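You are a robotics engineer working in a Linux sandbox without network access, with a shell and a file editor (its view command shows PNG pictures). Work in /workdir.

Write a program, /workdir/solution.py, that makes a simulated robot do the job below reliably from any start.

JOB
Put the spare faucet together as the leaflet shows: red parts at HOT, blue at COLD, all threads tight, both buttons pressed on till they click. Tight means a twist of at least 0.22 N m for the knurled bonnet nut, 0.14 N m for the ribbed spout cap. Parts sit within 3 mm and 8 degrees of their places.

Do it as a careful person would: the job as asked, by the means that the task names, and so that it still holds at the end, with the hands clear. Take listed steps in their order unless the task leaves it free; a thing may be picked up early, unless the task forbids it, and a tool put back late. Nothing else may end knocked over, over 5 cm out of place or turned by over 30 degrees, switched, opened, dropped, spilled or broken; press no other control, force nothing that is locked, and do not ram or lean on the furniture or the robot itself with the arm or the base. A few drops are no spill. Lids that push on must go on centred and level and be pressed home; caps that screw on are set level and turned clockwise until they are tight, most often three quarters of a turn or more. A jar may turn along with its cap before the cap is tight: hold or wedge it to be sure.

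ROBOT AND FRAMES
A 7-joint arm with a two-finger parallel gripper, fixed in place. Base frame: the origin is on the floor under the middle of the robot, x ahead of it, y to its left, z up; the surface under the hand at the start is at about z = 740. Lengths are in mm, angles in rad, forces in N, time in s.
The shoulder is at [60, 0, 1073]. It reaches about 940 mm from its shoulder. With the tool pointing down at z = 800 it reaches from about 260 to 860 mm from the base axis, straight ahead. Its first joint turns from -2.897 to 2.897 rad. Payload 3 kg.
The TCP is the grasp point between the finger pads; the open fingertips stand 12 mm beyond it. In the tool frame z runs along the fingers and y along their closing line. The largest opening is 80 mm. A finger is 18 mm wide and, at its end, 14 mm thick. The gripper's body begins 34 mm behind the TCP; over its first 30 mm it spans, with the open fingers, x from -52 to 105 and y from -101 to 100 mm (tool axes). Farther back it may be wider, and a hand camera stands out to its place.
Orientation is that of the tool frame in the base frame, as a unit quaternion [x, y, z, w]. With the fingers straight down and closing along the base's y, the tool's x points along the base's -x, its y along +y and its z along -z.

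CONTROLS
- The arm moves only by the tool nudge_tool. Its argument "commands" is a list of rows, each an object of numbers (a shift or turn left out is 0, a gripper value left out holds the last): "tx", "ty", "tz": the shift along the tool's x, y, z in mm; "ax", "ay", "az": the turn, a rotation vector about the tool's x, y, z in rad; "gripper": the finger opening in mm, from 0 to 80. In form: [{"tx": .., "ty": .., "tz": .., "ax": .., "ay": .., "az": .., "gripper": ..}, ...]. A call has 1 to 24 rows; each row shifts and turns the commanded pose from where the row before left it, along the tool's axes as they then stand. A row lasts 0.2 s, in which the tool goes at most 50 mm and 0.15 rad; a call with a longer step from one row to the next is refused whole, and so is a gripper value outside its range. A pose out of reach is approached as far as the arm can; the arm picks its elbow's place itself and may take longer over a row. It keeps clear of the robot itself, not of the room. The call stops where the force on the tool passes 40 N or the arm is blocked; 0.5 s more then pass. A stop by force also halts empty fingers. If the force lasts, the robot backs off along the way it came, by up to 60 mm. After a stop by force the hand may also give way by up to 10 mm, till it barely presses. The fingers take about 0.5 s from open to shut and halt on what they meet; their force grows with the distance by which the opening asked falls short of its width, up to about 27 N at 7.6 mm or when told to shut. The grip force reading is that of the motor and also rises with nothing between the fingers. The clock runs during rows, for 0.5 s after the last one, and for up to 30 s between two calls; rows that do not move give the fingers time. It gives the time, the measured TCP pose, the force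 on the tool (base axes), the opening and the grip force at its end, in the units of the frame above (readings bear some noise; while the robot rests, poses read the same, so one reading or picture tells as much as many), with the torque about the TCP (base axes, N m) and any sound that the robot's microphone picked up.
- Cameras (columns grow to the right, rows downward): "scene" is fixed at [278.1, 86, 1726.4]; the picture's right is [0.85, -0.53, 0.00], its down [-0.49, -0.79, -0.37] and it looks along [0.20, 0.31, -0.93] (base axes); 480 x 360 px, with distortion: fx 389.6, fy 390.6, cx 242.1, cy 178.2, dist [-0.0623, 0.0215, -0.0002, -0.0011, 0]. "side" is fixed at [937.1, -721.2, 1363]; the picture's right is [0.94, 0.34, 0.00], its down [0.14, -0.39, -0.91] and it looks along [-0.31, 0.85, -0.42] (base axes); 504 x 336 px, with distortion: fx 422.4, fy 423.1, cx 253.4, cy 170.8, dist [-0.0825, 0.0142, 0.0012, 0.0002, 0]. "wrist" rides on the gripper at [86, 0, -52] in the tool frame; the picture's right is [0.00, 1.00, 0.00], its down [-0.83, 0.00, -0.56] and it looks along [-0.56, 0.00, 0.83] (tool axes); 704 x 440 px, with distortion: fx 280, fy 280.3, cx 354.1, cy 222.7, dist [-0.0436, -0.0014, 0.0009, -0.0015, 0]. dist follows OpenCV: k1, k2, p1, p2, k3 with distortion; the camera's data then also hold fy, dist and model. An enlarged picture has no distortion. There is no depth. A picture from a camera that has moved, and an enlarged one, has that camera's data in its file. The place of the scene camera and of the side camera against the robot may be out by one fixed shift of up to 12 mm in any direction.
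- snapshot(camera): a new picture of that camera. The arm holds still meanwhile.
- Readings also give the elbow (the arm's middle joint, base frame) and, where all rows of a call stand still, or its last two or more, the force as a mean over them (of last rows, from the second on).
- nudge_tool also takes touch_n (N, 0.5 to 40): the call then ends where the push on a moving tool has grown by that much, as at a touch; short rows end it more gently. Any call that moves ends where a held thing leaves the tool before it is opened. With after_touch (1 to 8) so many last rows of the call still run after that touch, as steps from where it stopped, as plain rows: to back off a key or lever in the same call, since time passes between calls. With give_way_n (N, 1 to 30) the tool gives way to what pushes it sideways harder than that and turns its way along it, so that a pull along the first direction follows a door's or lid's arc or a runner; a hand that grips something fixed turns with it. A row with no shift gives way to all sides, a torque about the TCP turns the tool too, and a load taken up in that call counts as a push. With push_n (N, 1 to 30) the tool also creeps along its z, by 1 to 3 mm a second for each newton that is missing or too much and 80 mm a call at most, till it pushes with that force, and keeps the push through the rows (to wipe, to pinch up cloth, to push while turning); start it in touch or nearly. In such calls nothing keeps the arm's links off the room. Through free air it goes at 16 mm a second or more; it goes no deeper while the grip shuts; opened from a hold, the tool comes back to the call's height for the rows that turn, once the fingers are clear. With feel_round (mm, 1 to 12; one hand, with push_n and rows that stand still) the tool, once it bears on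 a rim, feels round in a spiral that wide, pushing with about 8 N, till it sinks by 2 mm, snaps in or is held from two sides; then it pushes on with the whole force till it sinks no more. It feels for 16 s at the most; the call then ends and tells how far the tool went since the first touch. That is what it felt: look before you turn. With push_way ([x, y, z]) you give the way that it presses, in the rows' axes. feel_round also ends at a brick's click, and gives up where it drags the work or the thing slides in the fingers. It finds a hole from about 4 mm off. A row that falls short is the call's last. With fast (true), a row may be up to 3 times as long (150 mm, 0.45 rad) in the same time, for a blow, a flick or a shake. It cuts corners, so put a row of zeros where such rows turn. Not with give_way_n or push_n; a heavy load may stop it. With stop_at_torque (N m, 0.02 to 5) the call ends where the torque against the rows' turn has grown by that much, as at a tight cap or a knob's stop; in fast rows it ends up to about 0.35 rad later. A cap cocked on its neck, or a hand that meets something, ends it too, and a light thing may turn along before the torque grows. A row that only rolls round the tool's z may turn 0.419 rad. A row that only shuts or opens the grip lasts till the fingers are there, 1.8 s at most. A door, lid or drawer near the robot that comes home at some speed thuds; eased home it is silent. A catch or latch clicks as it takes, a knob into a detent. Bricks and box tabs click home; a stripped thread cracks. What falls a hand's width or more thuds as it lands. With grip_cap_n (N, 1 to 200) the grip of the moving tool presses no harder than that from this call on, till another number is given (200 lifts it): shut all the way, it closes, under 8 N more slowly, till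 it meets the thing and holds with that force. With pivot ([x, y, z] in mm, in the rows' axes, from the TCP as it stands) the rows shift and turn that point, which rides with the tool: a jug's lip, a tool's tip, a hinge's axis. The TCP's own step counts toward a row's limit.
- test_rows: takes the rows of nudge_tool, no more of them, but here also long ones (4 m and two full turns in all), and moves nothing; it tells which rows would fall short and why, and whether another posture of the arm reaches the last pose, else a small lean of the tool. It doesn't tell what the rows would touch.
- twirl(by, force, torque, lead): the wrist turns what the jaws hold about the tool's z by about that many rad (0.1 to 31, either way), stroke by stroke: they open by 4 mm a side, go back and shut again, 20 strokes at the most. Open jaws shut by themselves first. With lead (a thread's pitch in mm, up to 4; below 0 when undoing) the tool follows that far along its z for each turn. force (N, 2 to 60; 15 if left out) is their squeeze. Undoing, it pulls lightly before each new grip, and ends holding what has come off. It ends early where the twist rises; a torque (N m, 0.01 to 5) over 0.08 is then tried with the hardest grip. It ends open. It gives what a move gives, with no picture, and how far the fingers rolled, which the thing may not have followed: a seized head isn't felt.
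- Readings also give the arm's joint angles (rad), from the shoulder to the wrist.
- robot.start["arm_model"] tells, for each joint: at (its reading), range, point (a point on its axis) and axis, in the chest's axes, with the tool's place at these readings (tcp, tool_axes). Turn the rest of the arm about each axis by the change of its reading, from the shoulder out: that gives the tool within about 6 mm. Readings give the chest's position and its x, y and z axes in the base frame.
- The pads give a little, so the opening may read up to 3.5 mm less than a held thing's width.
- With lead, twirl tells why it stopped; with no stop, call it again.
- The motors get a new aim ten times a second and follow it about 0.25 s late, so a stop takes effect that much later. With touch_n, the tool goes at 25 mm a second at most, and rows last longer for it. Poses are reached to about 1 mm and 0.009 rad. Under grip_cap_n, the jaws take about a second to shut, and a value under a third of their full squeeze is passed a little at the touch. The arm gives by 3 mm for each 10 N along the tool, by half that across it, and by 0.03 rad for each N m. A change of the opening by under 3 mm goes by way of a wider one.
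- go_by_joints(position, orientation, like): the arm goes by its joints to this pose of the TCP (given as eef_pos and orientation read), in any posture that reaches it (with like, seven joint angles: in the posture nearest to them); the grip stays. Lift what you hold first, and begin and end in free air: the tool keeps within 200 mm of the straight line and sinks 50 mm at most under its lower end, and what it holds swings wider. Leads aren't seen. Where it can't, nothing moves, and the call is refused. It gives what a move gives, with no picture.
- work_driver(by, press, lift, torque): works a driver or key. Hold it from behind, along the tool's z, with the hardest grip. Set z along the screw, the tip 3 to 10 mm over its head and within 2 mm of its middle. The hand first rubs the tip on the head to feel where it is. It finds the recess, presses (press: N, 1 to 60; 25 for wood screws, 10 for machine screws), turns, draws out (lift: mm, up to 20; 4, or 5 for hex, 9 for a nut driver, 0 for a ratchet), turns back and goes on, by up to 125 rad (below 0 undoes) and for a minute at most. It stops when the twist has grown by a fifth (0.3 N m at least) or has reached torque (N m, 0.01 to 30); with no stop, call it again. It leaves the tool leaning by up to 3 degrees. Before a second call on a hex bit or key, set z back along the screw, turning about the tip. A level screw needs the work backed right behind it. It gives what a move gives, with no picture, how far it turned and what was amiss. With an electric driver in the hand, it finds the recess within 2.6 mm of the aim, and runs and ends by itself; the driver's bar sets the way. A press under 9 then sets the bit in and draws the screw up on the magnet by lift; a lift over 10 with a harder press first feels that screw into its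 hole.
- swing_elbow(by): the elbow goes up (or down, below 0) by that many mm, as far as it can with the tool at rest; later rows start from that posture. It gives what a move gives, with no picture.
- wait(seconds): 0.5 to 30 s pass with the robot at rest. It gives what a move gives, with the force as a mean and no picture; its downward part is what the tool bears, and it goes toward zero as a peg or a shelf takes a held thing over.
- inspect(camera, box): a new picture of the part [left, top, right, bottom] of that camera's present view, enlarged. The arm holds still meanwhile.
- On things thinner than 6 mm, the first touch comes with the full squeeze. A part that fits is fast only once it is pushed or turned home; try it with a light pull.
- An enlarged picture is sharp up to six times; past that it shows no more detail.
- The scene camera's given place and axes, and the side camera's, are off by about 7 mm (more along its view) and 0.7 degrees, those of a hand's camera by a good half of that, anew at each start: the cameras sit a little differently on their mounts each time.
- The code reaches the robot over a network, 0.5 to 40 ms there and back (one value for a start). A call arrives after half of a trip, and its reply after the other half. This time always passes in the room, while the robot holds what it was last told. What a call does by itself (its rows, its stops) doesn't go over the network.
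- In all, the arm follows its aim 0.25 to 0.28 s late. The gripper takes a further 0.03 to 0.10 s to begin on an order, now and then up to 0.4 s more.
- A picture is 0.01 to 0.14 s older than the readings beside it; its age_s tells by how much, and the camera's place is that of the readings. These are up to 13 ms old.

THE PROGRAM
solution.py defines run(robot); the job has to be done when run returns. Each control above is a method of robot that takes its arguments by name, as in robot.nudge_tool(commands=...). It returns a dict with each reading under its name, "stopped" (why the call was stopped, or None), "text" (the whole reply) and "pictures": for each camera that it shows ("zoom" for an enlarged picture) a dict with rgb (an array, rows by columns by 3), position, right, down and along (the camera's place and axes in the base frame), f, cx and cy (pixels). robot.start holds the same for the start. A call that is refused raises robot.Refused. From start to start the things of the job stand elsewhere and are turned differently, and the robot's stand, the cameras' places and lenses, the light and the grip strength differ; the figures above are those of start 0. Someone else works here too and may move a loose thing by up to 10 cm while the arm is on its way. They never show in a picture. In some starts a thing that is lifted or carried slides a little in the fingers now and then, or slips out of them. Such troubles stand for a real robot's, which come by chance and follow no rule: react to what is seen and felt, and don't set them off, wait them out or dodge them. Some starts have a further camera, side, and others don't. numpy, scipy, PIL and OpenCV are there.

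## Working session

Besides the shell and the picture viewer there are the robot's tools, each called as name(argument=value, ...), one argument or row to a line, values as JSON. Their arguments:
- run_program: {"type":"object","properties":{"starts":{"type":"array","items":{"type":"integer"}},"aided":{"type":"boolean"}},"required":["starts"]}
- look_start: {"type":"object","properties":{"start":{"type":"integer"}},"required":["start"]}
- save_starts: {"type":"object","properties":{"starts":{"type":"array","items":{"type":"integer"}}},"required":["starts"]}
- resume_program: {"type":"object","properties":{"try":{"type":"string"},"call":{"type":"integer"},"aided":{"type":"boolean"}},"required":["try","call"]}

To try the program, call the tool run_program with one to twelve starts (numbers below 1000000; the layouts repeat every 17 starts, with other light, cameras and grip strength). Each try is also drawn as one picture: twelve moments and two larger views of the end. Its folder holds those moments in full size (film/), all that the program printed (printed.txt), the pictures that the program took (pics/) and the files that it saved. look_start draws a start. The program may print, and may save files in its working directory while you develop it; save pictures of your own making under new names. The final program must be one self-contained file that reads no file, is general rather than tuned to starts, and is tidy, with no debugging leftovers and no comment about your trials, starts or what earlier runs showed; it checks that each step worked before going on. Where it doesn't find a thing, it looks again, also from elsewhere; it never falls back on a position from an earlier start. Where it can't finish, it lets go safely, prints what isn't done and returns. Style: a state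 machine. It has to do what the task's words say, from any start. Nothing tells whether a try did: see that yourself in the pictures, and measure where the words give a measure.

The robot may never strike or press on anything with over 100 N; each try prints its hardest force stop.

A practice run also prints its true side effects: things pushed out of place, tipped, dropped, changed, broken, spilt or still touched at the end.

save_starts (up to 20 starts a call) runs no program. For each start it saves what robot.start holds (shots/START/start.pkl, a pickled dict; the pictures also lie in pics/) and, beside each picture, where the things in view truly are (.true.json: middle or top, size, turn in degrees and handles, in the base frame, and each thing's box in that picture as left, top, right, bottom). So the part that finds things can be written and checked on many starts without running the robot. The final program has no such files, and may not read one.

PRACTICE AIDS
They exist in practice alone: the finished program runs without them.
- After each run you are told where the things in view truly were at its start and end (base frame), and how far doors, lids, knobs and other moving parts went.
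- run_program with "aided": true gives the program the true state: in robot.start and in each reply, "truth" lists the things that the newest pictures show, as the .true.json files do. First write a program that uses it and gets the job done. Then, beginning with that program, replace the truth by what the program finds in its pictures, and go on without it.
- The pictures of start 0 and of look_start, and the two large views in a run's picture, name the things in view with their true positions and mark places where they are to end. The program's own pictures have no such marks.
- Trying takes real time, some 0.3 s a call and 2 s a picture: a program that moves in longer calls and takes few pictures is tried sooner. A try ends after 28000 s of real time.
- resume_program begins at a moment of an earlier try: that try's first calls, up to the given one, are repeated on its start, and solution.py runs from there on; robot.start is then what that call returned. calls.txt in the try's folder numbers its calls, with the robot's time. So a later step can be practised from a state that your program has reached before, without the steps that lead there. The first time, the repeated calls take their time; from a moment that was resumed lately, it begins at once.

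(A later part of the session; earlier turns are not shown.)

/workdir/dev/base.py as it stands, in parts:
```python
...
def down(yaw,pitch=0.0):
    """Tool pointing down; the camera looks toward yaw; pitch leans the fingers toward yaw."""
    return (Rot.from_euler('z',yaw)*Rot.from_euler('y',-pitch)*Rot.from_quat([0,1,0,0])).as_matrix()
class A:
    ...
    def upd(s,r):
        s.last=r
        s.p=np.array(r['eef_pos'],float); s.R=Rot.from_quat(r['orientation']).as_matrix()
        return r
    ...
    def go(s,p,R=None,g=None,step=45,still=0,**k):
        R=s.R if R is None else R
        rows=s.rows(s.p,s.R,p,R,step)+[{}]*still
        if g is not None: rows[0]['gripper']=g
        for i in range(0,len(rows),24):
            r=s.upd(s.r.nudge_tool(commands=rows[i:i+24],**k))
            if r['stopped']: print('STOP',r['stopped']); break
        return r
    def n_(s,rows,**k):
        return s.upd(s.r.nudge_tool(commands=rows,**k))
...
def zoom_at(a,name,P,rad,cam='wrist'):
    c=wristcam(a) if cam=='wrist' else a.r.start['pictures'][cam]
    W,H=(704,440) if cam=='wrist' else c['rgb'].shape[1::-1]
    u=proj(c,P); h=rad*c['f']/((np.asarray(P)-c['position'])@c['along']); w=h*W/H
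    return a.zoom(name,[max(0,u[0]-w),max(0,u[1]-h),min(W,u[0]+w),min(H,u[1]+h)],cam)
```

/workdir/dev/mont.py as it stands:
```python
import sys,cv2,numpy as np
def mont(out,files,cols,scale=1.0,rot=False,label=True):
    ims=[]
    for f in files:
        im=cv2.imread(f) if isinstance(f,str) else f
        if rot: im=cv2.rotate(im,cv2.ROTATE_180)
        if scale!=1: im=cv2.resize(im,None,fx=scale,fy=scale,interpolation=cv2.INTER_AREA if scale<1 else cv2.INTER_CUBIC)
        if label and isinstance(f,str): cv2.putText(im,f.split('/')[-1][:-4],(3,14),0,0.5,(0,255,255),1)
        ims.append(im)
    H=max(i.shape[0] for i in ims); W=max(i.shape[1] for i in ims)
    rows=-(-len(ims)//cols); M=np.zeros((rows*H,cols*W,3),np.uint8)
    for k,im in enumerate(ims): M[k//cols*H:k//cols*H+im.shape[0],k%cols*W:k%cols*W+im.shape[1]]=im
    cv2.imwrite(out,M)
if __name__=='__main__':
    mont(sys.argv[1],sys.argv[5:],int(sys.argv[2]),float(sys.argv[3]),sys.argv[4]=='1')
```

View /workdir/view/a.png

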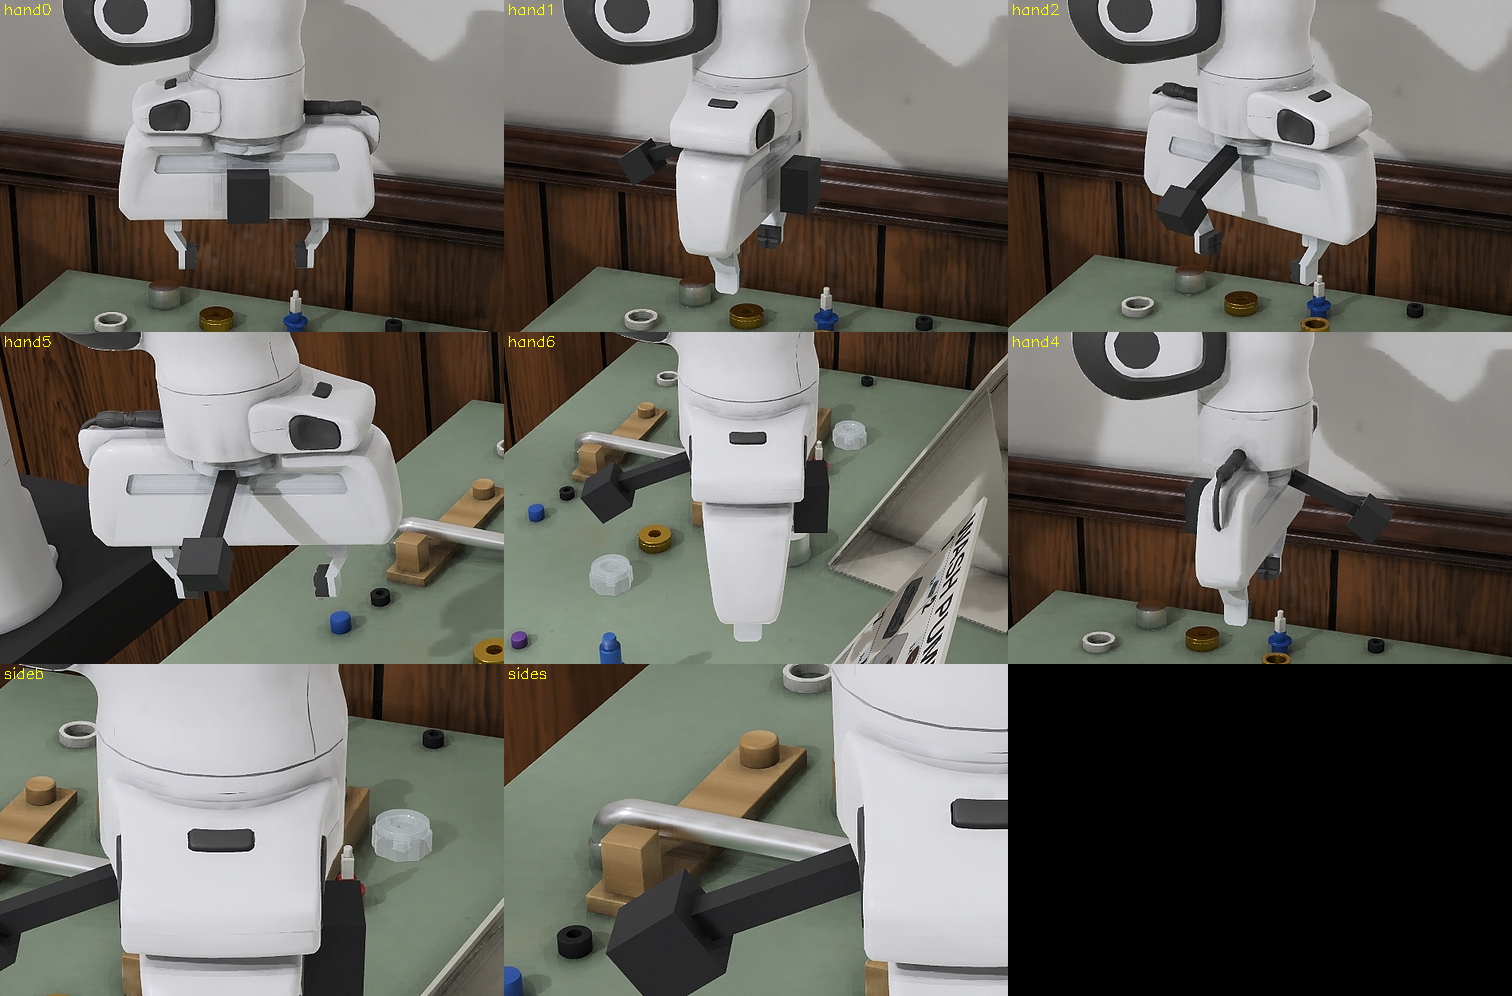

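View /workdir/view/b.png

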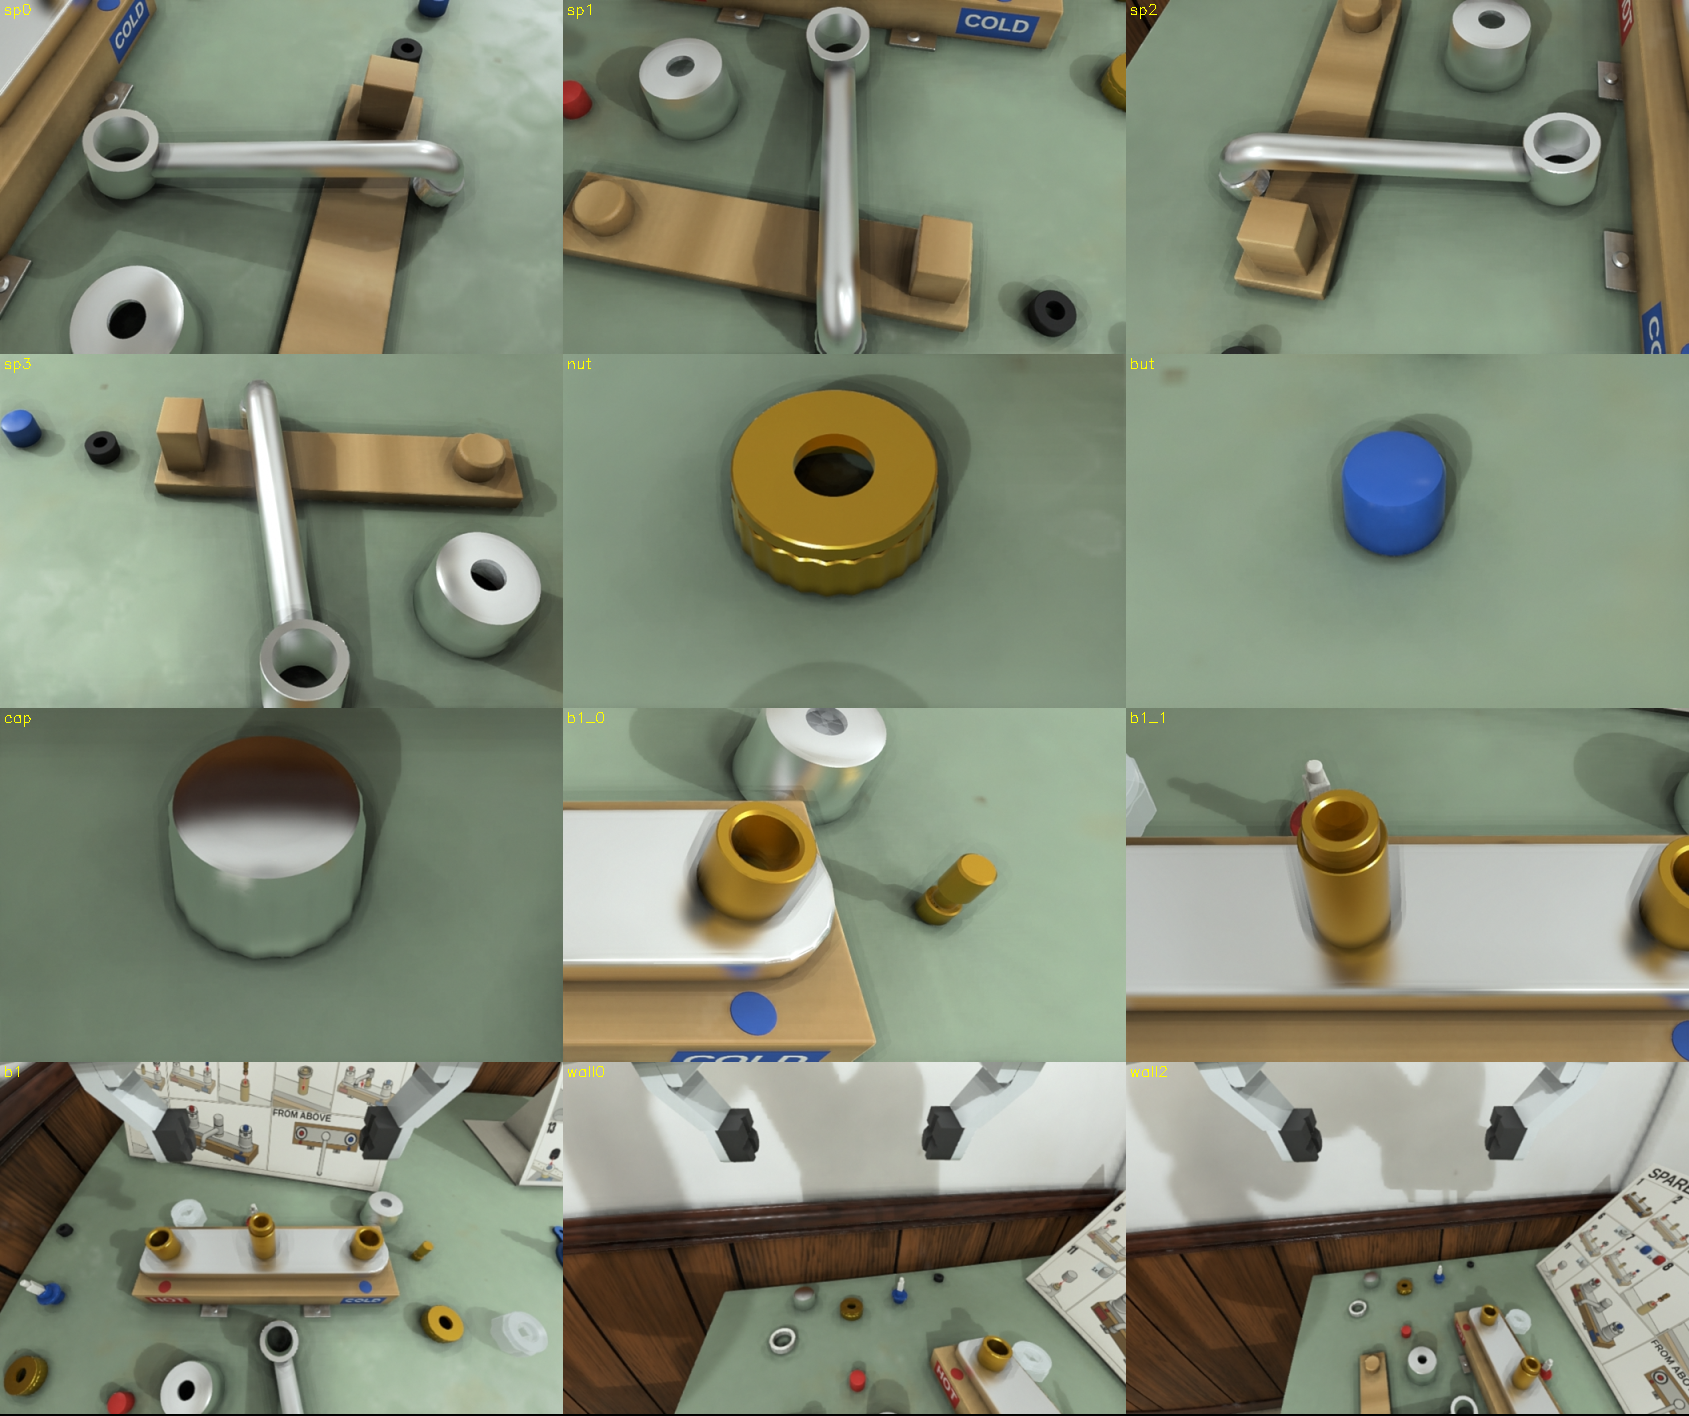

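```bash
cd /workdir; python3 -c "
import pickle,glob,numpy as np
np.set_printoptions(precision=4,suppress=True,linewidth=200)
from scipy.spatial.transform import Rotation as Rot
for f in sorted(glob.glob('runs/005_start0/[bh][i0-9][0-9].pkl')+glob.glob('runs/005_start0/b?.pkl')+glob.glob('runs/005_start0/b1_?.pkl')):
  p=pickle.load(open(f,'rb')); R=p['R']; print(f[-8:],p['tcp'],(R.T@(p['position']-p['tcp'])).round(2),R.T@p['along'],R.T@p['right'])
for i in range(0,34,3):
  s=pickle.load(open(f'shots/{i}/start.pkl','rb')); p=s['pictures']['wrist']; R=Rot.from_quat(s['orientation']).as_matrix()
  print(i,(R.T@(p['position']-s['eef_pos'])).round(2),R.T@p['along'],R.T@p['right'],p['f'],p['fy'],p['cx'],p['cy'],p['dist'])
"

```

```text
0/b0.pkl [600.2 258.8 928.5] [ 86.7  -0.1 -51.6] [-0.5603  0.0001  0.8282] [0.0009 1.0001 0.0005]
0/b1.pkl [585.2 239.1 930.8] [ 86.61   0.47 -51.28] [-0.5619  0.0018  0.8272] [ 0.0022  1.     -0.0006]
b1_0.pkl [585.2 239.1 930.8] [ 86.61   0.47 -51.28] [-0.5619  0.0018  0.8271] [ 0.0022  1.     -0.0006]
b1_1.pkl [585.2 239.1 930.8] [ 86.61   0.47 -51.28] [-0.5619  0.0018  0.8271] [ 0.0022  1.     -0.0006]
b1_2.pkl [585.2 239.1 930.8] [ 86.61   0.47 -51.28] [-0.562   0.0018  0.8271] [ 0.0022  1.     -0.0006]
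0/b2.pkl [600.9 219.7 930.9] [ 86.06   0.47 -51.33] [-0.5621  0.0023  0.827 ] [ 0.0021  1.     -0.0012]
0/b3.pkl [619.2 224.1 930.1] [ 85.94   0.19 -51.43] [-0.5629  0.0005  0.8266] [0.0013 1.0001 0.0002]
0/b4.pkl [626.  239.7 929.2] [ 86.17  -0.65 -51.76] [-0.5626 -0.0002  0.8268] [0.0015 0.9999 0.0014]
/hi0.pkl [ 500.   248.2 1050.1] [ 87.    0.8 -51.4] [-0.5616  0.001   0.8274] [ 0.0015  1.     -0.0002]
/hi1.pkl [ 560.7  232.1 1079.5] [ 86.79  -0.07 -51.7 ] [-0.5605 -0.0002  0.8281] [0.0006 0.9999 0.0006]
/hi2.pkl [ 557.4  229.  1081.2] [ 86.79   0.38 -51.59] [-0.5603  0.0023  0.8283] [ 0.0022  1.     -0.0014]
/hi3.pkl [ 561.   231.3 1078.4] [ 86.13   0.16 -51.47] [-0.5612  0.0022  0.8276] [ 0.0009  1.     -0.002 ]
/hi4.pkl [ 558.7  229.9 1079.3] [ 85.98  -0.31 -51.73] [-0.5626  0.0007  0.8266] [0.0018 1.     0.0004]
/hi5.pkl [ 559.5  231.5 1079.6] [ 86.05  -0.67 -51.28] [-0.563   0.0006  0.8264] [0.0011 1.     0.    ]
0 [ 86.7   0.7 -51.4] [-0.5616  0.0014  0.8274] [ 0.0021  1.     -0.0002] 280.0 280.3 354.1 222.7 [-0.0436 -0.0014  0.0009 -0.0015  0.    ]
3 [ 88.   -0.5 -50.6] [-0.5622  0.0002  0.827 ] [-0.001   1.     -0.0009] 280.0 280.3 354.1 222.7 [-0.0436 -0.0014  0.0009 -0.0015  0.    ]
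6 [ 86.3   0.6 -51.6] [-0.5617  0.0011  0.8273] [ 0.0009  1.     -0.0007] 280.0 280.3 354.1 222.7 [-0.0436 -0.0014  0.0009 -0.0015  0.    ]
9 [ 86.1  -0.4 -51.6] [-0.5631 -0.0008  0.8264] [-0.001   1.      0.0004] 280.0 280.3 354.1 222.7 [-0.0436 -0.0014  0.0009 -0.0015  0.    ]
12 [ 87.1  -0.3 -51.2] [-0.5631  0.      0.8264] [-0.0014  1.     -0.0009] 280.0 280.3 354.1 222.7 [-0.0436 -0.0014  0.0009 -0.0015  0.    ]
15 [ 85.8  -0.3 -51.3] [-0.5629  0.0006  0.8265] [0.0013 1.     0.0002] 280.0 280.3 354.1 222.7 [-0.0436 -0.0014  0.0009 -0.0015  0.    ]
18 [ 86.1   0.5 -51.3] [-0.5615 -0.0002  0.8275] [0.     1.     0.0003] 280.0 280.3 354.1 222.7 [-0.0436 -0.0014  0.0009 -0.0015  0.    ]
21 [ 86.9  -0.3 -51.4] [-0.5625 -0.0003  0.8269] [0.0023 1.     0.0018] 280.0 280.3 354.1 222.7 [-0.0436 -0.0014  0.0009 -0.0015  0.    ]
24 [ 86.1  -0.1 -51.7] [-0.5619  0.      0.8272] [0.0005 1.     0.0003] 280.0 280.3 354.1 222.7 [-0.0436 -0.0014  0.0009 -0.0015  0.    ]
27 [ 87.2   0.  -51.4] [-0.5626  0.0008  0.8267] [ 0.0003  1.     -0.0008] 280.0 280.3 354.1 222.7 [-0.0436 -0.0014  0.0009 -0.0015  0.    ]
30 [ 86.6  -0.3 -51.8] [-0.5622  0.      0.8269] [-0.0009  1.     -0.0007] 280.0 280.3 354.1 222.7 [-0.0436 -0.0014  0.0009 -0.0015  0.    ]
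33 [ 86.2   0.3 -51.5] [-0.5611 -0.0003  0.8277] [0.0008 1.     0.0008] 280.0 280.3 354.1 222.7 [-0.0436 -0.0014  0.0009 -0.0015  0.    ]
```

```bash
cd /workdir; mkdir -p src; cat > src/10_core.py <<'E'
import numpy as np
import cv2
from scipy.optimize import least_squares
from scipy.spatial.transform import Rotation

# ------------------------------------------------------------------ geometry
# Lengths are in mm, angles in rad; a pose is a 4 x 4 matrix.

UP = np.array([0.0, 0.0, 1.0])


def unit(v):
    v = np.asarray(v, float)
    return v / (np.linalg.norm(v, axis=-1, keepdims=True) + 1e-12)


def pose(at=(0, 0, 0), turn=(0, 0, 0)):
    """A pose from a place and a rotation vector or matrix."""
    out = np.eye(4)
    turn = np.asarray(turn, float)
    out[:3, :3] = turn if turn.ndim == 2 else cv2.Rodrigues(turn)[0]
    out[:3, 3] = at
    return out


def inverse(frame):
    return pose(-frame[:3, :3].T @ frame[:3, 3], frame[:3, :3].T)


def carry(frame, points):
    return np.asarray(points, float) @ frame[:3, :3].T + frame[:3, 3]


def turn_of(frame):
    return Rotation.from_matrix(frame[:3, :3]).as_rotvec()


def spin(angle):
    return pose(turn=(0, 0, angle))


def raised(frame, height):
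    return pose(UP * height) @ frame


def heading(v):
    return float(np.arctan2(v[1], v[0]))


def level(angle):
    return np.array([np.cos(angle), np.sin(angle), 0.0])


def wrap(angle, period=2 * np.pi):
    return (angle + period / 2) % period - period / 2


def angle_between(a, b):
    return float(np.arctan2(np.linalg.norm(np.cross(a, b)), np.dot(a, b)))


def swing(a, b):
    """The shortest rotation that takes direction a to direction b."""
    return pose(turn=unit(np.cross(a, b)) * angle_between(a, b))
E
cat > dev/meas.py <<'E'
import sys,pickle,glob,json
exec(open('/workdir/src/10_core.py').read())
sys.path.insert(0,'/workdir/dev')
from mont import mont
np.set_printoptions(precision=3,suppress=True,linewidth=200)
class V:
    fix=np.eye(4)
    def __init__(s,f):
        p=pickle.load(open(f,'rb')); s.name=f; s.p=p
        s.rgb=p['rgb']; s.f=p['f']; s.c=np.array([p['cx'],p['cy']])
        if 'dist' in p:
            K=np.array([[p['f'],0,p['cx']],[0,p['fy'],p['cy']],[0,0,1]]); K2=K.copy(); K2[1,1]=p['f']
            s.rgb=cv2.undistort(s.rgb,K,np.array(p['dist']),None,K2)
        s.told=pose(p['position'],Rotation.from_matrix(np.array([p['right'],p['down'],p['along']]).T).as_matrix())
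        s.lab=cv2.GaussianBlur(cv2.cvtColor(s.rgb.astype(np.float32)/255,cv2.COLOR_RGB2Lab),(0,0),0.8)
    def T(s): return s.told@V.fix
    def proj(s,P):
        q=carry(inverse(s.T()),P); return s.c+s.f*q[...,:2]/q[...,2:]
    def ray(s,u):
        return s.T()[:3,3], s.T()[:3,:3]@unit([*((np.array(u)-s.c)/s.f),1])
    def hit(s,u,z):
        o,d=s.ray(u); return o+d*(z-o[2])/d[2]
    def sample(s,u,img=None):
        u=u.astype(np.float32); return cv2.remap(s.lab if img is None else img,u[...,0],u[...,1],cv2.INTER_LINEAR)
    def snap(s,u,n,k):
        t=np.arange(-k-1,k+1.01,0.5); pr=s.sample(u[:,None]+n[:,None]*t[None,:,None])
        g=np.linalg.norm(pr[:,2:]-pr[:,:-2],axis=2); t=t[1:-1]
        i=np.clip((g*np.exp(-0.5*(t/k)**2)).argmax(1),1,len(t)-2); r=np.arange(len(u))
        a,b,c=g[r,i-1],g[r,i],g[r,i+1]
        d=t[i]+0.5*np.clip(0.5*(a-c)/np.minimum(a-2*b+c,-1e-6),-1,1)
        ok=(u>k+2).all(1)&(u<np.array(s.rgb.shape[1::-1])-k-3).all(1)&(b>1)
        return u+n*d[:,None],ok
def tri(obs):
    A=np.zeros((3,3));b=np.zeros(3)
    for v,u in obs:
        o,d=v.ray(u); M=np.eye(3)-np.outer(d,d); A+=M;b+=M@o
    return np.linalg.solve(A,b)
def circ(c,r,n=60):
    a=np.arange(n)*2*np.pi/n
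    return np.array(c)+r*np.stack([np.cos(a),np.sin(a),0*a],1)
def ortho(v,c,half,res,z):
    g=np.arange(-half,half,res); X,Y=np.meshgrid(g,g)
    P=np.stack([c[0]-Y,c[1]-X,0*X+z],-1)
    return v.sample(v.proj(P),v.rgb)[...,::-1].copy()
E
cat > dev/m1.py <<'E'
exec(open('/workdir/dev/meas.py').read())
D='/workdir/runs/005_start0/'
mont('/workdir/view/a.png',[D+f'b{k}_{j}.png' for j in range(3) for k in range(5)],5,0.5)
E
python3 dev/m1.py
```

```text
(no output)
```

View /workdir/view/a.png

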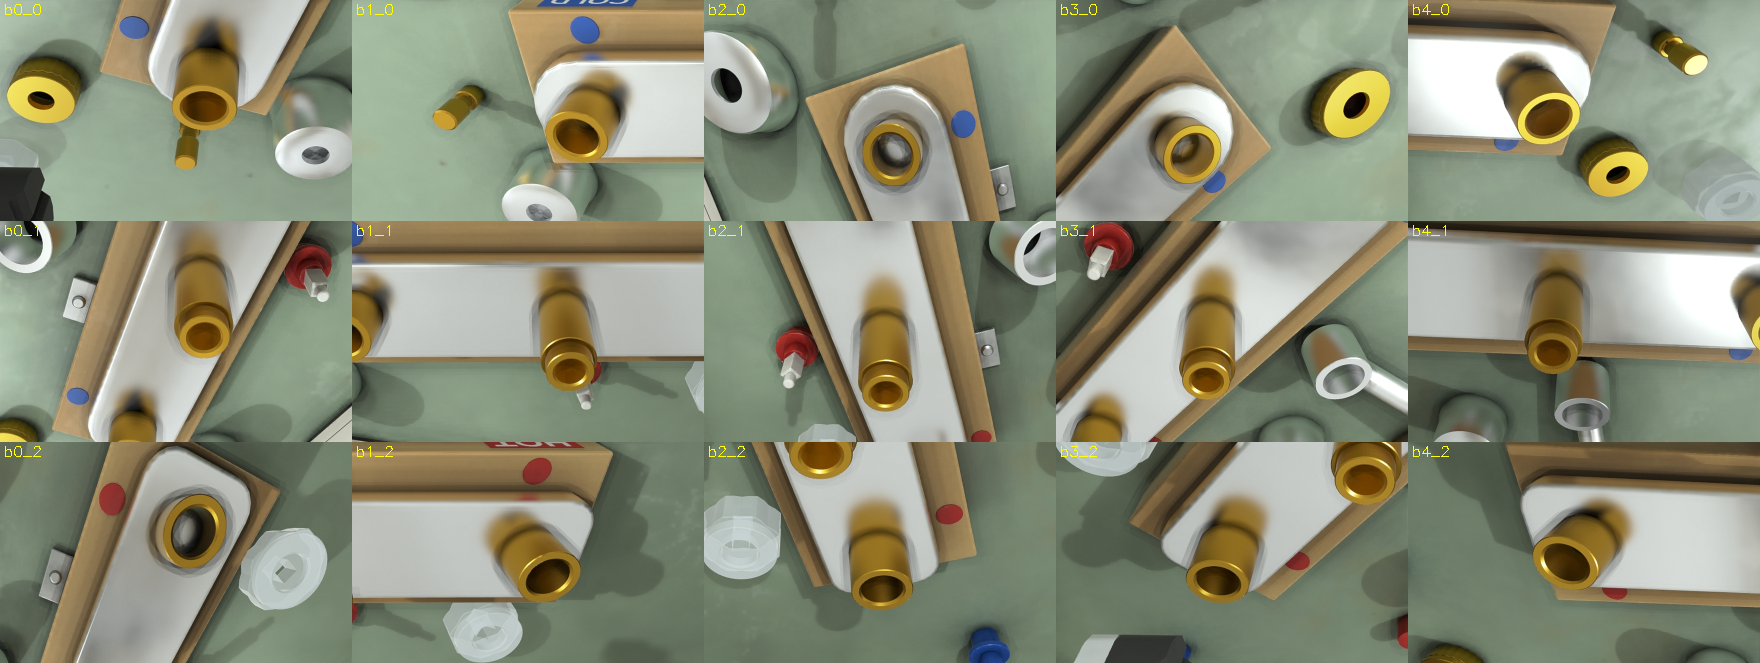

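```bash
cd /workdir; cat > dev/m1.py <<'E'
exec(open('/workdir/dev/meas.py').read())
D='/workdir/runs/005_start0/'
vs={(k,j):V(D+f'b{k}_{j}.pkl') for j in range(3) for k in range(5)}
if len(sys.argv)>1:
    M=pose([86.3,0,-51.5],np.array([[0,1,0],[-.827,0,-.5622],[-.5622,0,.827]]).T)
    for v in vs.values(): v.told=pose(v.p['tcp'],v.p['R'])@M
cl={0:[(204,107),(577,135),(892,154),(1192,154),(1548,118)],1:[(204,337),(568,371),(885,392),(1206,381),(1553,355)],2:[(195,531),(549,575),(882,588),(1218,581),(1566,561)],3:[(134,27),(585,30),(963,124)],4:[(112,499),(537,471),(949,514)]}
jj=[0,1,2,0,2]
obs={i:[(vs[k,jj[i]],np.array([(u[0]%352)*2,(u[1]%221)*2])) for k,u in enumerate(c)] for i,c in cl.items()}
def res(x):
    V.fix=pose(x[:3],x[3:6]/100); return np.concatenate([v.proj(x[6+3*i:9+3*i])-u for i in obs for v,u in obs[i]]+[x[:6]/3])
x=np.concatenate([np.zeros(6)]+[tri(obs[i]) for i in obs]); r=least_squares(res,x); x=r.x; print(x[:6],x[6:].reshape(-1,3),np.std(r.fun))
res(x)
# radial profiles
for i in obs:
    c=x[6+3*i:9+3*i]; rr=np.arange(4,17,0.25); out=0
    for v,u in obs[i]:
        pr=np.array([v.sample(v.proj(circ(c,q))[None])[0] for q in rr]); out=out+np.linalg.norm(np.gradient(pr,axis=0),axis=2).mean(1)
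    print(i,[(rr[k],round(out[k],1)) for k in range(1,len(rr)-1) if out[k]>out[k-1] and out[k]>out[k+1] and out[k]>5])
rings=[(0,14),(0,10.5),(1,10),(1,7),(2,14),(2,10.5),(3,7),(4,7)]
x=np.concatenate([x,[r for _,r in rings]])
for k in (4,3,2,2,2):
    V.fix=pose(x[:3],x[3:6]/100); C=[]
    for n,(i,_) in enumerate(rings):
        for v,_ in obs[i]:
            u=v.proj(circ(x[6+3*i:9+3*i],x[21+n])); t=unit(np.roll(u,-1,0)-np.roll(u,1,0)); nn=t[:,::-1]*[1,-1]
            q,ok=v.snap(u,nn,k); C.append((n,i,v,q,nn,ok))
    def res2(x):
        V.fix=pose(x[:3],x[3:6]/100)
        return np.concatenate([((v.proj(circ(x[6+3*i:9+3*i],x[21+n]))-q)*nn).sum(1)[ok] for n,i,v,q,nn,ok in C]+[x[:6]/3])
    r=least_squares(res2,x,loss='cauchy',f_scale=0.7); x=r.x
    print(np.median(abs(r.fun)),x[:6],x[21:])
print(x[6:21].reshape(-1,3)); np.save('/workdir/dev/fix0.npy',x)
E
python3 dev/m1.py | sed 's/np.float[0-9]*//g'; python3 dev/m1.py tcp | tail -6
```

```text
[-1.213 -2.311 -0.901  0.862  0.331  0.914] [[608.846 155.559 805.556]
 [609.253 254.743 832.051]
 [609.798 354.83  805.374]
 [574.032 156.109 771.865]
 [574.717 354.337 771.985]] 1.0582380463491057
0 [((4.75), (6.0)), ((9.25), (47.6)), ((13.0), (34.4)), ((15.75), (7.2)), ((16.25), (7.2))]
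1 [((6.25), (35.3)), ((9.5), (41.7)), ((12.5), (9.8)), ((14.5), (9.3)), ((15.5), (11.7))]
2 [((9.0), (39.9)), ((12.75), (21.3)), ((13.75), (22.8))]
3 [((6.5), (48.0)), ((10.75), (6.1)), ((13.5), (5.8)), ((14.5), (5.2)), ((15.5), (6.0))]
4 [((6.25), (29.9)), ((9.0), (5.0)), ((10.75), (5.6)), ((13.5), (5.6))]
0.5097175365434495 [-4.587 -4.264 -1.114  0.787  2.014 -1.517] [13.427 10.04   9.835  6.926 13.505 10.036  6.485  6.463]
0.4437971527297669 [-3.61  -3.657 -7.107  0.687  1.486 -0.625] [13.431 10.247 10.047  7.121 13.628 10.197  6.631  6.61 ]
0.41511937451523473 [-3.767 -6.788 -3.866  0.688  1.539 -0.633] [13.478 10.344 10.074  7.277 13.693 10.326  6.681  6.653]
0.3785823720909604 [-5.094 -7.844 -2.036  0.697  2.188 -1.607] [13.454 10.333  9.941  7.364 13.657 10.318  6.676  6.649]
0.3544425329161187 [-5.497 -7.606 -0.613  0.692  2.407 -1.95 ] [13.331 10.243  9.787  7.316 13.541 10.23   6.615  6.593]
[[612.197 153.141 797.832]
 [609.006 255.772 824.163]
 [605.713 358.262 797.907]
 [575.884 152.011 761.689]
 [569.4   357.072 762.046]]
0.35237740644593996 [  1.68   -6.729 -30.335   0.829  -0.89    2.911] [15.215 11.686 11.159  8.356 15.508 11.703  7.547  7.53 ]
[[607.7   139.977 797.451]
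 [611.088 257.108 827.341]
 [614.397 374.278 796.944]
 [566.168 141.114 756.108]
 [572.966 375.482 755.897]]
```

```bash
cd /workdir; python3 - <<'E'
s=open('dev/m1.py').read()
s=s.replace("rings=[(0,14),(0,10.5),(1,10),(1,7),(2,14),(2,10.5),(3,7),(4,7)]","""rings=[(0,13.2),(0,9.1),(1,9.6),(1,6.3),(2,13.2),(2,9.1),(3,6.5),(4,6.5)]
more=[V(D+n+'.pkl') for n in 'hi0 hi1 hi2 hi3 hi4 hi5 wall0 wall1 wall2'.split()]+[V(f) for f in glob.glob('/workdir/runs/004_start0/*_*.pkl') if '_z' not in f]
if len(sys.argv)>1:
    for v in more: v.told=pose(v.p['tcp'],v.p['R'])@M
for i in obs: obs[i]+=[(v,None) for v in more]""").replace("for k in (4,3,2,2,2)","for k in (3,2,2,2,1.5,1.5,1.5,1.5)").replace("q,ok=v.snap(u,nn,k)","q,ok=v.snap(u,nn,k if v.f>400 else k/1.5)")
open('dev/m1.py','w').write(s)
E
python3 dev/m1.py | sed 's/np.float[0-9]*//g' | tail -9; python3 dev/m1.py tcp | tail -6
```

```text
0.4140673447255538 [-2.196 -4.529 -3.811  0.567  0.803  0.671] [13.239 10.087  9.99   6.332 13.414  9.116  6.505  6.475]
0.44429146400260683 [-2.204 -4.462 -3.977  0.563  0.804  0.659] [13.226 10.112 10.001  6.338 13.426  9.113  6.511  6.473]
0.4724197630214907 [-2.197 -4.46  -3.972  0.566  0.8    0.66 ] [13.219 10.113 10.002  6.337 13.426  9.111  6.507  6.476]
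0.47176010830544146 [-2.188 -4.447 -3.989  0.564  0.796  0.659] [13.214 10.111 10.     6.336 13.425  9.109  6.509  6.474]
[[609.472 153.745 804.142]
 [609.453 255.502 829.414]
 [609.32  357.116 803.598]
 [573.489 153.775 768.204]
 [573.384 357.162 768.501]]
0.46770841164530075 [-2.12  -3.099 -5.409  0.73   0.872  0.504] [13.441  9.173  9.991  6.331 13.423  9.103  6.503  6.466]
[[609.97  153.22  805.275]
 [609.983 254.843 831.425]
 [609.834 356.401 805.436]
 [574.006 153.169 770.124]
 [573.923 356.449 770.398]]
```

```bash
cd /workdir; cat > dev/e1.py <<'E'
def run(robot):
    a=A(robot); rng=np.random.default_rng(0)
    B=np.array([574,255,770.])
    a.go([500,250,1050],down(0,0),still=2)
    for k,yaw in enumerate(np.linspace(-1.2,3.3,12)):
        d=np.array([np.cos(yaw),np.sin(yaw),0])
        p=B+[rng.uniform(-40,20),rng.uniform(-50,50),rng.uniform(130,280)]-d*rng.uniform(-40,60)
        a.go(p,down(yaw,rng.uniform(-0.3,0.1))@Rot.from_euler('x',rng.uniform(-.2,.2)).as_matrix(),still=5)
        for j,P in enumerate(([574,153.2,770],[574,356.4,770])):
            try: zoom_at(a,f'd{k}_{j}',P,35)
            except robot.Refused as e: print(e)
    print(list(a.lastpic))
    # low views
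    for nm,c,yaw,dist,z in (('cart',[569,501,763],1.1,130,830),('bell',[486,314,757],-0.9,120,800),('knob',[528,-3,751],0,130,780),('div',[622,71,755],1.57,130,790),('nut',[541,73,747],0.0,100,790),('but',[393,74,747],1.57,100,780),('seat',[404,124,745],1.2,110,790),('ring',[386,450,744],1.57,70,800),('cap',[416,520,751],1.6,110,800),('post',[610,153,790],1.3,120,830),('mid',[610,255,805],0.3,110,830),('spout',[453,225,761],1.75,140,800)):
        d=np.array([np.cos(yaw),np.sin(yaw),0]); p=np.array(c)-d*dist; 
        a.go([*a.p[:2],900]); a.go([*p[:2],900],down(yaw,0)); a.go([*p[:2],z],down(yaw,0),still=4,step=25)
        zoom_at(a,'low_'+nm,c,{'spout':65,'mid':45}.get(nm,34))
    a.go([*a.p[:2],900]); a.go([550,250,900],down(0,0),still=5)
    def show(tag):
        r=robot.snapshot(camera='wrist')['pictures']['wrist'] if tag.endswith('*') else None
        print(tag,a.last['time'],a.last['eef_pos'],a.last['orientation'],a.last['force'],r and r['position'])
    show('0*')
    for i in range(3): a.n_([{}]); show('still')
    for ax in ('tx','ty','tz'):
        for s in (0.3,0.3,0.3,-0.3,-0.3,-0.3,1,1,-1,-1):
            a.n_([{ax:s}]); show(f'{ax}{s}')
    for i in range(3): a.n_([{'ax':0.005}]); show('ax')
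    a.n_([{'ty':45}]*4); show('long')
    for i in range(4): a.n_([{}]); show('still')
    a.n_([{'ty':-45}]*4); show('long')
    for i in range(4): a.upd(robot.wait(seconds=0.5)); show('wait')
E
cat dev/base.py dev/e1.py > solution.py
```

```text
(no output)
```

run_program(
  starts=[0],
  aided=true,
)

```text
start 0: the program ran to its end; ended at 150 s after 134 calls; force stops 0; side effects: none; picture: runs/006_start0/film.png
truly, at the start (base frame, mm): rubber seat middle [662.0, 538.0, 745.0], turned 119.0 degrees; red cartridge middle [667.0, 271.0, 763.0], turned -68.0 degrees; chrome bell middle [486.0, 314.0, 757.0], turned 82.0 degrees; acrylic knob middle [682.0, 363.0, 751.0], turned 72.0 degrees; rubber seat middle [404.0, 124.0, 745.0], turned -82.0 degrees; blue cartridge middle [569.0, 501.0, 763.0], turned -129.0 degrees; chrome bell middle [683.0, 105.0, 757.0], turned -69.0 degrees; acrylic knob middle [528.0, -3.0, 751.0], turned 104.0 degrees; brass diverter middle [622.0, 71.0, 755.0], turned -9.0 degrees; nylon ring middle [386.0, 450.0, 744.0], turned 7.0 degrees; swing spout middle [453.0, 225.0, 761.0], turned -79.0 degrees; knurled bonnet nut middle [487.0, 489.0, 747.0], turned 132.0 degrees; red button middle [473.0, 381.0, 747.0], turned 127.0 degrees; knurled bonnet nut middle [541.0, 73.0, 747.0], turned 3.0 degrees; blue button middle [393.0, 74.0, 747.0], turned -173.0 degrees; ribbed spout cap middle [416.0, 520.0, 751.0], turned 48.0 degrees
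truly, at the end (base frame, mm): rubber seat middle [662.0, 538.0, 745.0], turned 119.0 degrees; red cartridge middle [667.0, 271.0, 763.0], turned -68.0 degrees; chrome bell middle [509.0, 286.0, 757.0], turned 83.0 degrees; acrylic knob middle [682.0, 363.0, 751.0], turned 72.0 degrees; rubber seat middle [404.0, 124.0, 745.0], turned -82.0 degrees; blue cartridge middle [569.0, 501.0, 763.0], turned -129.0 degrees; chrome bell middle [683.0, 105.0, 757.0], turned -69.0 degrees; acrylic knob middle [528.0, -3.0, 751.0], turned 104.0 degrees; brass diverter middle [622.0, 71.0, 755.0], turned -9.0 degrees; nylon ring middle [386.0, 450.0, 744.0], turned 7.0 degrees; swing spout middle [453.0, 225.0, 761.0], turned -79.0 degrees; knurled bonnet nut middle [487.0, 489.0, 747.0], turned 132.0 degrees; red button middle [473.0, 381.0, 747.0], turned 127.0 degrees; knurled bonnet nut middle [541.0, 73.0, 747.0], turned 3.0 degrees; blue button middle [393.0, 74.0, 747.0], turned -173.0 degrees; ribbed spout cap middle [416.0, 520.0, 751.0], turned 48.0 degrees
 900.2] [-0.001, 1.0, -0.001, -0.001] [0.0, 0.7, -0.4] None
ty-0.3 126.9 [550.1, 250.7, 900.1] [-0.001, 1.0, -0.001, -0.001] [0.1, 0.3, -0.5] None
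ty-0.3 127.6 [549.3, 249.7, 899.2] [-0.001, 1.0, -0.001, -0.001] [-0.1, -0.4, 0.6] None
ty1 128.4 [549.7, 250.6, 898.8] [-0.001, 1.0, -0.001, -0.001] [-0.2, -0.2, 0.6] None
ty1 129.1 [549.6, 252.3, 898.9] [-0.001, 1.0, -0.001, -0.001] [-0.3, -0.7, 0.3] None
ty-1 129.8 [549.8, 250.7, 899.2] [-0.001, 1.0, -0.001, -0.001] [0.0, 0.1, 0.9] None
ty-1 130.6 [549.7, 250.8, 899.2] [-0.001, 1.0, -0.001, -0.001] [-0.8, 0.5, 0.8] None
tz0.3 131.3 [549.4, 249.8, 899.2] [-0.001, 1.0, -0.001, -0.001] [0.7, 0.0, 0.1] None
tz0.3 132.0 [549.3, 250.0, 899.1] [-0.001, 1.0, -0.001, -0.001] [-0.2, -0.9, 0.1] None
tz0.3 132.8 [549.3, 250.0, 899.1] [-0.001, 1.0, -0.001, -0.001] [0.0, 0.3, 0.6] None
tz-0.3 133.5 [549.3, 250.0, 899.1] [-0.001, 1.0, -0.001, -0.001] [0.4, -0.2, 0.3] None
tz-0.3 134.2 [549.3, 250.0, 899.1] [-0.001, 1.0, -0.001, -0.001] [-0.7, 0.9, 0.2] None
tz-0.3 135.0 [549.3, 250.0, 899.1] [-0.001, 1.0, -0.001, -0.001] [0.2, 0.8, 0.1] None
tz1 135.7 [550.3, 250.1, 898.1] [-0.001, 1.0, -0.001, -0.001] [-0.5, -0.4, -1.2] None
tz1 136.5 [549.5, 250.7, 897.2] [-0.001, 1.0, -0.001, -0.001] [0.3, 0.1, 0.5] None
tz-1 137.2 [549.5, 250.7, 898.2] [-0.001, 1.0, -0.001, -0.001] [0.2, -1.0, -0.6] None
tz-1 137.9 [550.2, 250.3, 899.3] [-0.001, 1.0, 0.0, -0.001] [0.0, 0.6, -0.7] None
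ax 138.7 [550.3, 250.0, 899.3] [-0.001, 1.0, -0.001, -0.001] [0.1, -1.2, 0.1] None
ax 139.4 [549.4, 250.7, 899.2] [-0.001, 1.0, -0.007, 0.001] [-0.7, -0.6, -0.7] None
ax 140.2 [549.5, 250.7, 899.3] [-0.001, 1.0, -0.007, 0.001] [0.1, -0.8, 0.1] None
long 141.5 [550.8, 431.1, 895.5] [0.0, 1.0, -0.01, 0.0] [1.5, 1.0, -0.3] None
still 142.2 [550.6, 430.6, 895.7] [-0.001, 1.0, -0.008, 0.0] [-0.6, -0.1, 0.0] None
still 143.0 [550.4, 430.3, 895.7] [-0.001, 1.0, -0.008, 0.0] [0.5, 0.6, -0.8] None
still 143.7 [550.4, 430.3, 895.7] [-0.001, 1.0, -0.008, 0.0] [-0.2, 0.0, -0.1] None
still 144.4 [550.4, 430.3, 895.7] [-0.001, 1.0, -0.008, 0.0] [0.1, 0.2, 0.4] None
long 145.8 [548.6, 250.6, 898.9] [-0.001, 1.0, -0.005, 0.0] [-0.4, 0.5, -0.3] None
wait 146.8 [548.7, 250.7, 898.8] [-0.001, 1.0, -0.008, 0.0] [0.5, 0.4, 1.3] None
wait 147.8 [548.7, 250.7, 898.8] [-0.001, 1.0, -0.008, 0.0] [-0.2, -0.3, -0.1] None
wait 148.8 [548.7, 250.7, 898.8] [-0.001, 1.0, -0.008, 0.0] [0.3, 0.7, 0.5] None
wait 149.9 [548.7, 250.7, 898.8] [-0.001, 1.0, -0.008, 0.0] [-1.1, -0.1, 0.1] None
```

```bash
cd /workdir; head -40 runs/006_start0/printed.txt
```

```text
-97 is not a number from 0 to 440
-56 is not a number from 0 to 440
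['stopped', 'text', '4.66 times; it has an f, cx and cy of its own', 'truth', 'pictures']
STOP stopped in row 5: the arm was blocked (arm near the robot's body); the commanded pose is now the measured one
0* 113.6 [549.9, 250.9, 899.1] [-0.001, 1.0, -0.001, -0.001] [-0.5, 0.6, 0.0] [463.3 251.3 951. ]
still 114.3 [549.9, 250.9, 899.1] [-0.001, 1.0, -0.001, -0.001] [0.3, -0.3, 0.1] None
still 115.1 [549.9, 250.9, 899.1] [-0.001, 1.0, -0.001, -0.001] [-1.1, 0.7, 0.3] None
still 115.8 [549.9, 250.9, 899.1] [-0.001, 1.0, -0.001, -0.001] [0.1, -0.6, -0.2] None
tx0.3 116.6 [549.9, 250.9, 899.1] [-0.001, 1.0, -0.001, -0.001] [0.2, -0.3, 0.0] None
tx0.3 117.3 [549.9, 250.9, 899.1] [-0.001, 1.0, -0.001, -0.001] [1.0, -0.2, -0.7] None
tx0.3 118.0 [549.9, 250.9, 899.1] [-0.001, 1.0, -0.001, -0.001] [-0.3, 0.3, 0.2] None
tx-0.3 118.8 [549.6, 250.5, 899.1] [-0.001, 1.0, -0.001, -0.001] [-0.7, 0.0, 0.3] None
tx-0.3 119.5 [549.6, 250.4, 899.0] [-0.001, 1.0, -0.001, -0.001] [-0.9, -0.4, -0.6] None
tx-0.3 120.2 [550.6, 249.9, 899.2] [-0.001, 1.0, -0.001, -0.001] [-0.4, 0.0, 1.7] None
tx1 121.0 [549.6, 250.4, 899.3] [-0.001, 1.0, -0.001, -0.001] [0.6, 0.7, 1.0] None
tx1 121.7 [548.1, 250.1, 899.1] [-0.001, 1.0, -0.001, -0.001] [-0.9, -0.2, 0.4] None
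tx-1 122.5 [549.7, 250.4, 899.2] [-0.001, 1.0, -0.001, -0.002] [0.1, 0.1, -0.1] None
tx-1 123.2 [550.6, 249.8, 900.1] [-0.001, 1.0, -0.001, -0.001] [0.6, -0.3, 0.0] None
ty0.3 123.9 [549.7, 250.5, 899.6] [-0.001, 1.0, -0.001, -0.001] [0.3, 0.1, -0.7] None
ty0.3 124.7 [549.7, 250.4, 899.6] [-0.001, 1.0, -0.001, -0.001] [0.8, -0.1, -0.3] None
ty0.3 125.4 [550.4, 251.2, 900.2] [-0.001, 1.0, -0.001, -0.001] [-0.2, -0.1, -0.3] None
ty-0.3 126.2 [550.0, 250.8, 900.2] [-0.001, 1.0, -0.001, -0.001] [0.0, 0.7, -0.4] None
ty-0.3 126.9 [550.1, 250.7, 900.1] [-0.001, 1.0, -0.001, -0.001] [0.1, 0.3, -0.5] None
ty-0.3 127.6 [549.3, 249.7, 899.2] [-0.001, 1.0, -0.001, -0.001] [-0.1, -0.4, 0.6] None
ty1 128.4 [549.7, 250.6, 898.8] [-0.001, 1.0, -0.001, -0.001] [-0.2, -0.2, 0.6] None
ty1 129.1 [549.6, 252.3, 898.9] [-0.001, 1.0, -0.001, -0.001] [-0.3, -0.7, 0.3] None
ty-1 129.8 [549.8, 250.7, 899.2] [-0.001, 1.0, -0.001, -0.001] [0.0, 0.1, 0.9] None
ty-1 130.6 [549.7, 250.8, 899.2] [-0.001, 1.0, -0.001, -0.001] [-0.8, 0.5, 0.8] None
tz0.3 131.3 [549.4, 249.8, 899.2] [-0.001, 1.0, -0.001, -0.001] [0.7, 0.0, 0.1] None
tz0.3 132.0 [549.3, 250.0, 899.1] [-0.001, 1.0, -0.001, -0.001] [-0.2, -0.9, 0.1] None
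tz0.3 132.8 [549.3, 250.0, 899.1] [-0.001, 1.0, -0.001, -0.001] [0.0, 0.3, 0.6] None
tz-0.3 133.5 [549.3, 250.0, 899.1] [-0.001, 1.0, -0.001, -0.001] [0.4, -0.2, 0.3] None
tz-0.3 134.2 [549.3, 250.0, 899.1] [-0.001, 1.0, -0.001, -0.001] [-0.7, 0.9, 0.2] None
tz-0.3 135.0 [549.3, 250.0, 899.1] [-0.001, 1.0, -0.001, -0.001] [0.2, 0.8, 0.1] None
tz1 135.7 [550.3, 250.1, 898.1] [-0.001, 1.0, -0.001, -0.001] [-0.5, -0.4, -1.2] None
tz1 136.5 [549.5, 250.7, 897.2] [-0.001, 1.0, -0.001, -0.001] [0.3, 0.1, 0.5] None
tz-1 137.2 [549.5, 250.7, 898.2] [-0.001, 1.0, -0.001, -0.001] [0.2, -1.0, -0.6] None
tz-1 137.9 [550.2, 250.3, 899.3] [-0.001, 1.0, 0.0, -0.001] [0.0, 0.6, -0.7] None
ax 138.7 [550.3, 250.0, 899.3] [-0.001, 1.0, -0.001, -0.001] [0.1, -1.2, 0.1] None
ax 139.4 [549.4, 250.7, 899.2] [-0.001, 1.0, -0.007, 0.001] [-0.7, -0.6, -0.7] None
```

```bash
cd /workdir; cat > dev/m2.py <<'E'
exec(open('/workdir/dev/meas.py').read())
D='/workdir/runs/006_start0/'
for f in sorted(glob.glob(D+'low*.pkl')): print(f[-12:],V(f).p['tcp'],end='; ')
print()
for mode in ('cam','tcp','mix'):
  vs=[(int(f[-5]),V(f)) for f in sorted(glob.glob(D+'d*_?.pkl'))]
  M=pose([86.3,0,-51.5],Rotation.from_matrix(np.array([[0,1,0],[-.827,0,-.5622],[-.5622,0,.827]]).T).as_matrix())
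  for _,v in vs:
    if mode=='tcp': v.told=pose(v.p['tcp'],v.p['R'])@M
    if mode=='mix': v.told=pose(v.p['tcp'],(v.told@inverse(M))[:3,:3])@M
  x=np.array([-2.1,-3.1,-5.4,.73,.87,.5,574,153.2,770,574,356.4,770,6.5])
  for k in (10,8,6,4,3,3):
    V.fix=pose(x[:3],x[3:6]/100); C=[]
    for i,v in vs:
        u=v.proj(circ(x[6+3*i:9+3*i],x[12])); t=unit(np.roll(u,-1,0)-np.roll(u,1,0)); nn=t[:,::-1]*[1,-1]
        q,ok=v.snap(u,nn,k)
        if ok.sum()>50 and v.T()[0,3]<650: C.append((i,v,q,nn,ok))
    def res2(x):
        V.fix=pose(x[:3],x[3:6]/100)
        return np.concatenate([((v.proj(circ(x[6+3*i:9+3*i],x[12]))-q)*nn).sum(1)[ok] for i,v,q,nn,ok in C]+[x[:6]/3])
    r=least_squares(res2,x,loss='cauchy',f_scale=1.5); x=r.x
  print(mode,len(C),np.median(abs(r.fun)),x,np.linalg.norm(x[6:9]-x[9:12]))
  np.save(f'/workdir/dev/fix_{mode}.npy',x)
E
python3 dev/m2.py; cd runs/006_start0;  python3 ../../dev/mont.py ../../view/a.png 3 0.8 1 low*.png
```

```text
low_bell.pkl [410.8 407.7 798.9]; /low_but.pkl [391.8 -27.4 779.4]; /low_cap.pkl [418.8 410.2 798.2]; low_cart.pkl [509.  384.2 831.4]; /low_div.pkl [622.1 -58.9 788.5]; low_knob.pkl [395.7  -0.6 780.5]; /low_mid.pkl [503.9 221.4 828.4]; /low_nut.pkl [437.2  75.5 790.6]; low_post.pkl [579.8  36.  830.2]; low_ring.pkl [384.2 380.7 798.9]; low_seat.pkl [362.9  22.1 817.6]; ow_spout.pkl [476.8  86.8 801.3]; 
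cam 18 0.4059308407187798 [ -1.905  -3.426  -4.592   0.773   0.655   0.625 573.567 153.797 769.279 573.417 357.129 769.468   6.551] 203.3318566637495
tcp 18 0.591873223405397 [ -1.383  -2.96   -5.265   0.869   0.579   0.518 573.981 153.304 769.989 574.104 356.709 769.947   6.561] 203.40526322578668
mix 18 0.2890547485943359 [ -1.359  -3.042  -5.125   0.863   0.546   0.562 573.918 153.323 769.784 573.764 356.734 769.808   6.556] 203.41148368573724
```

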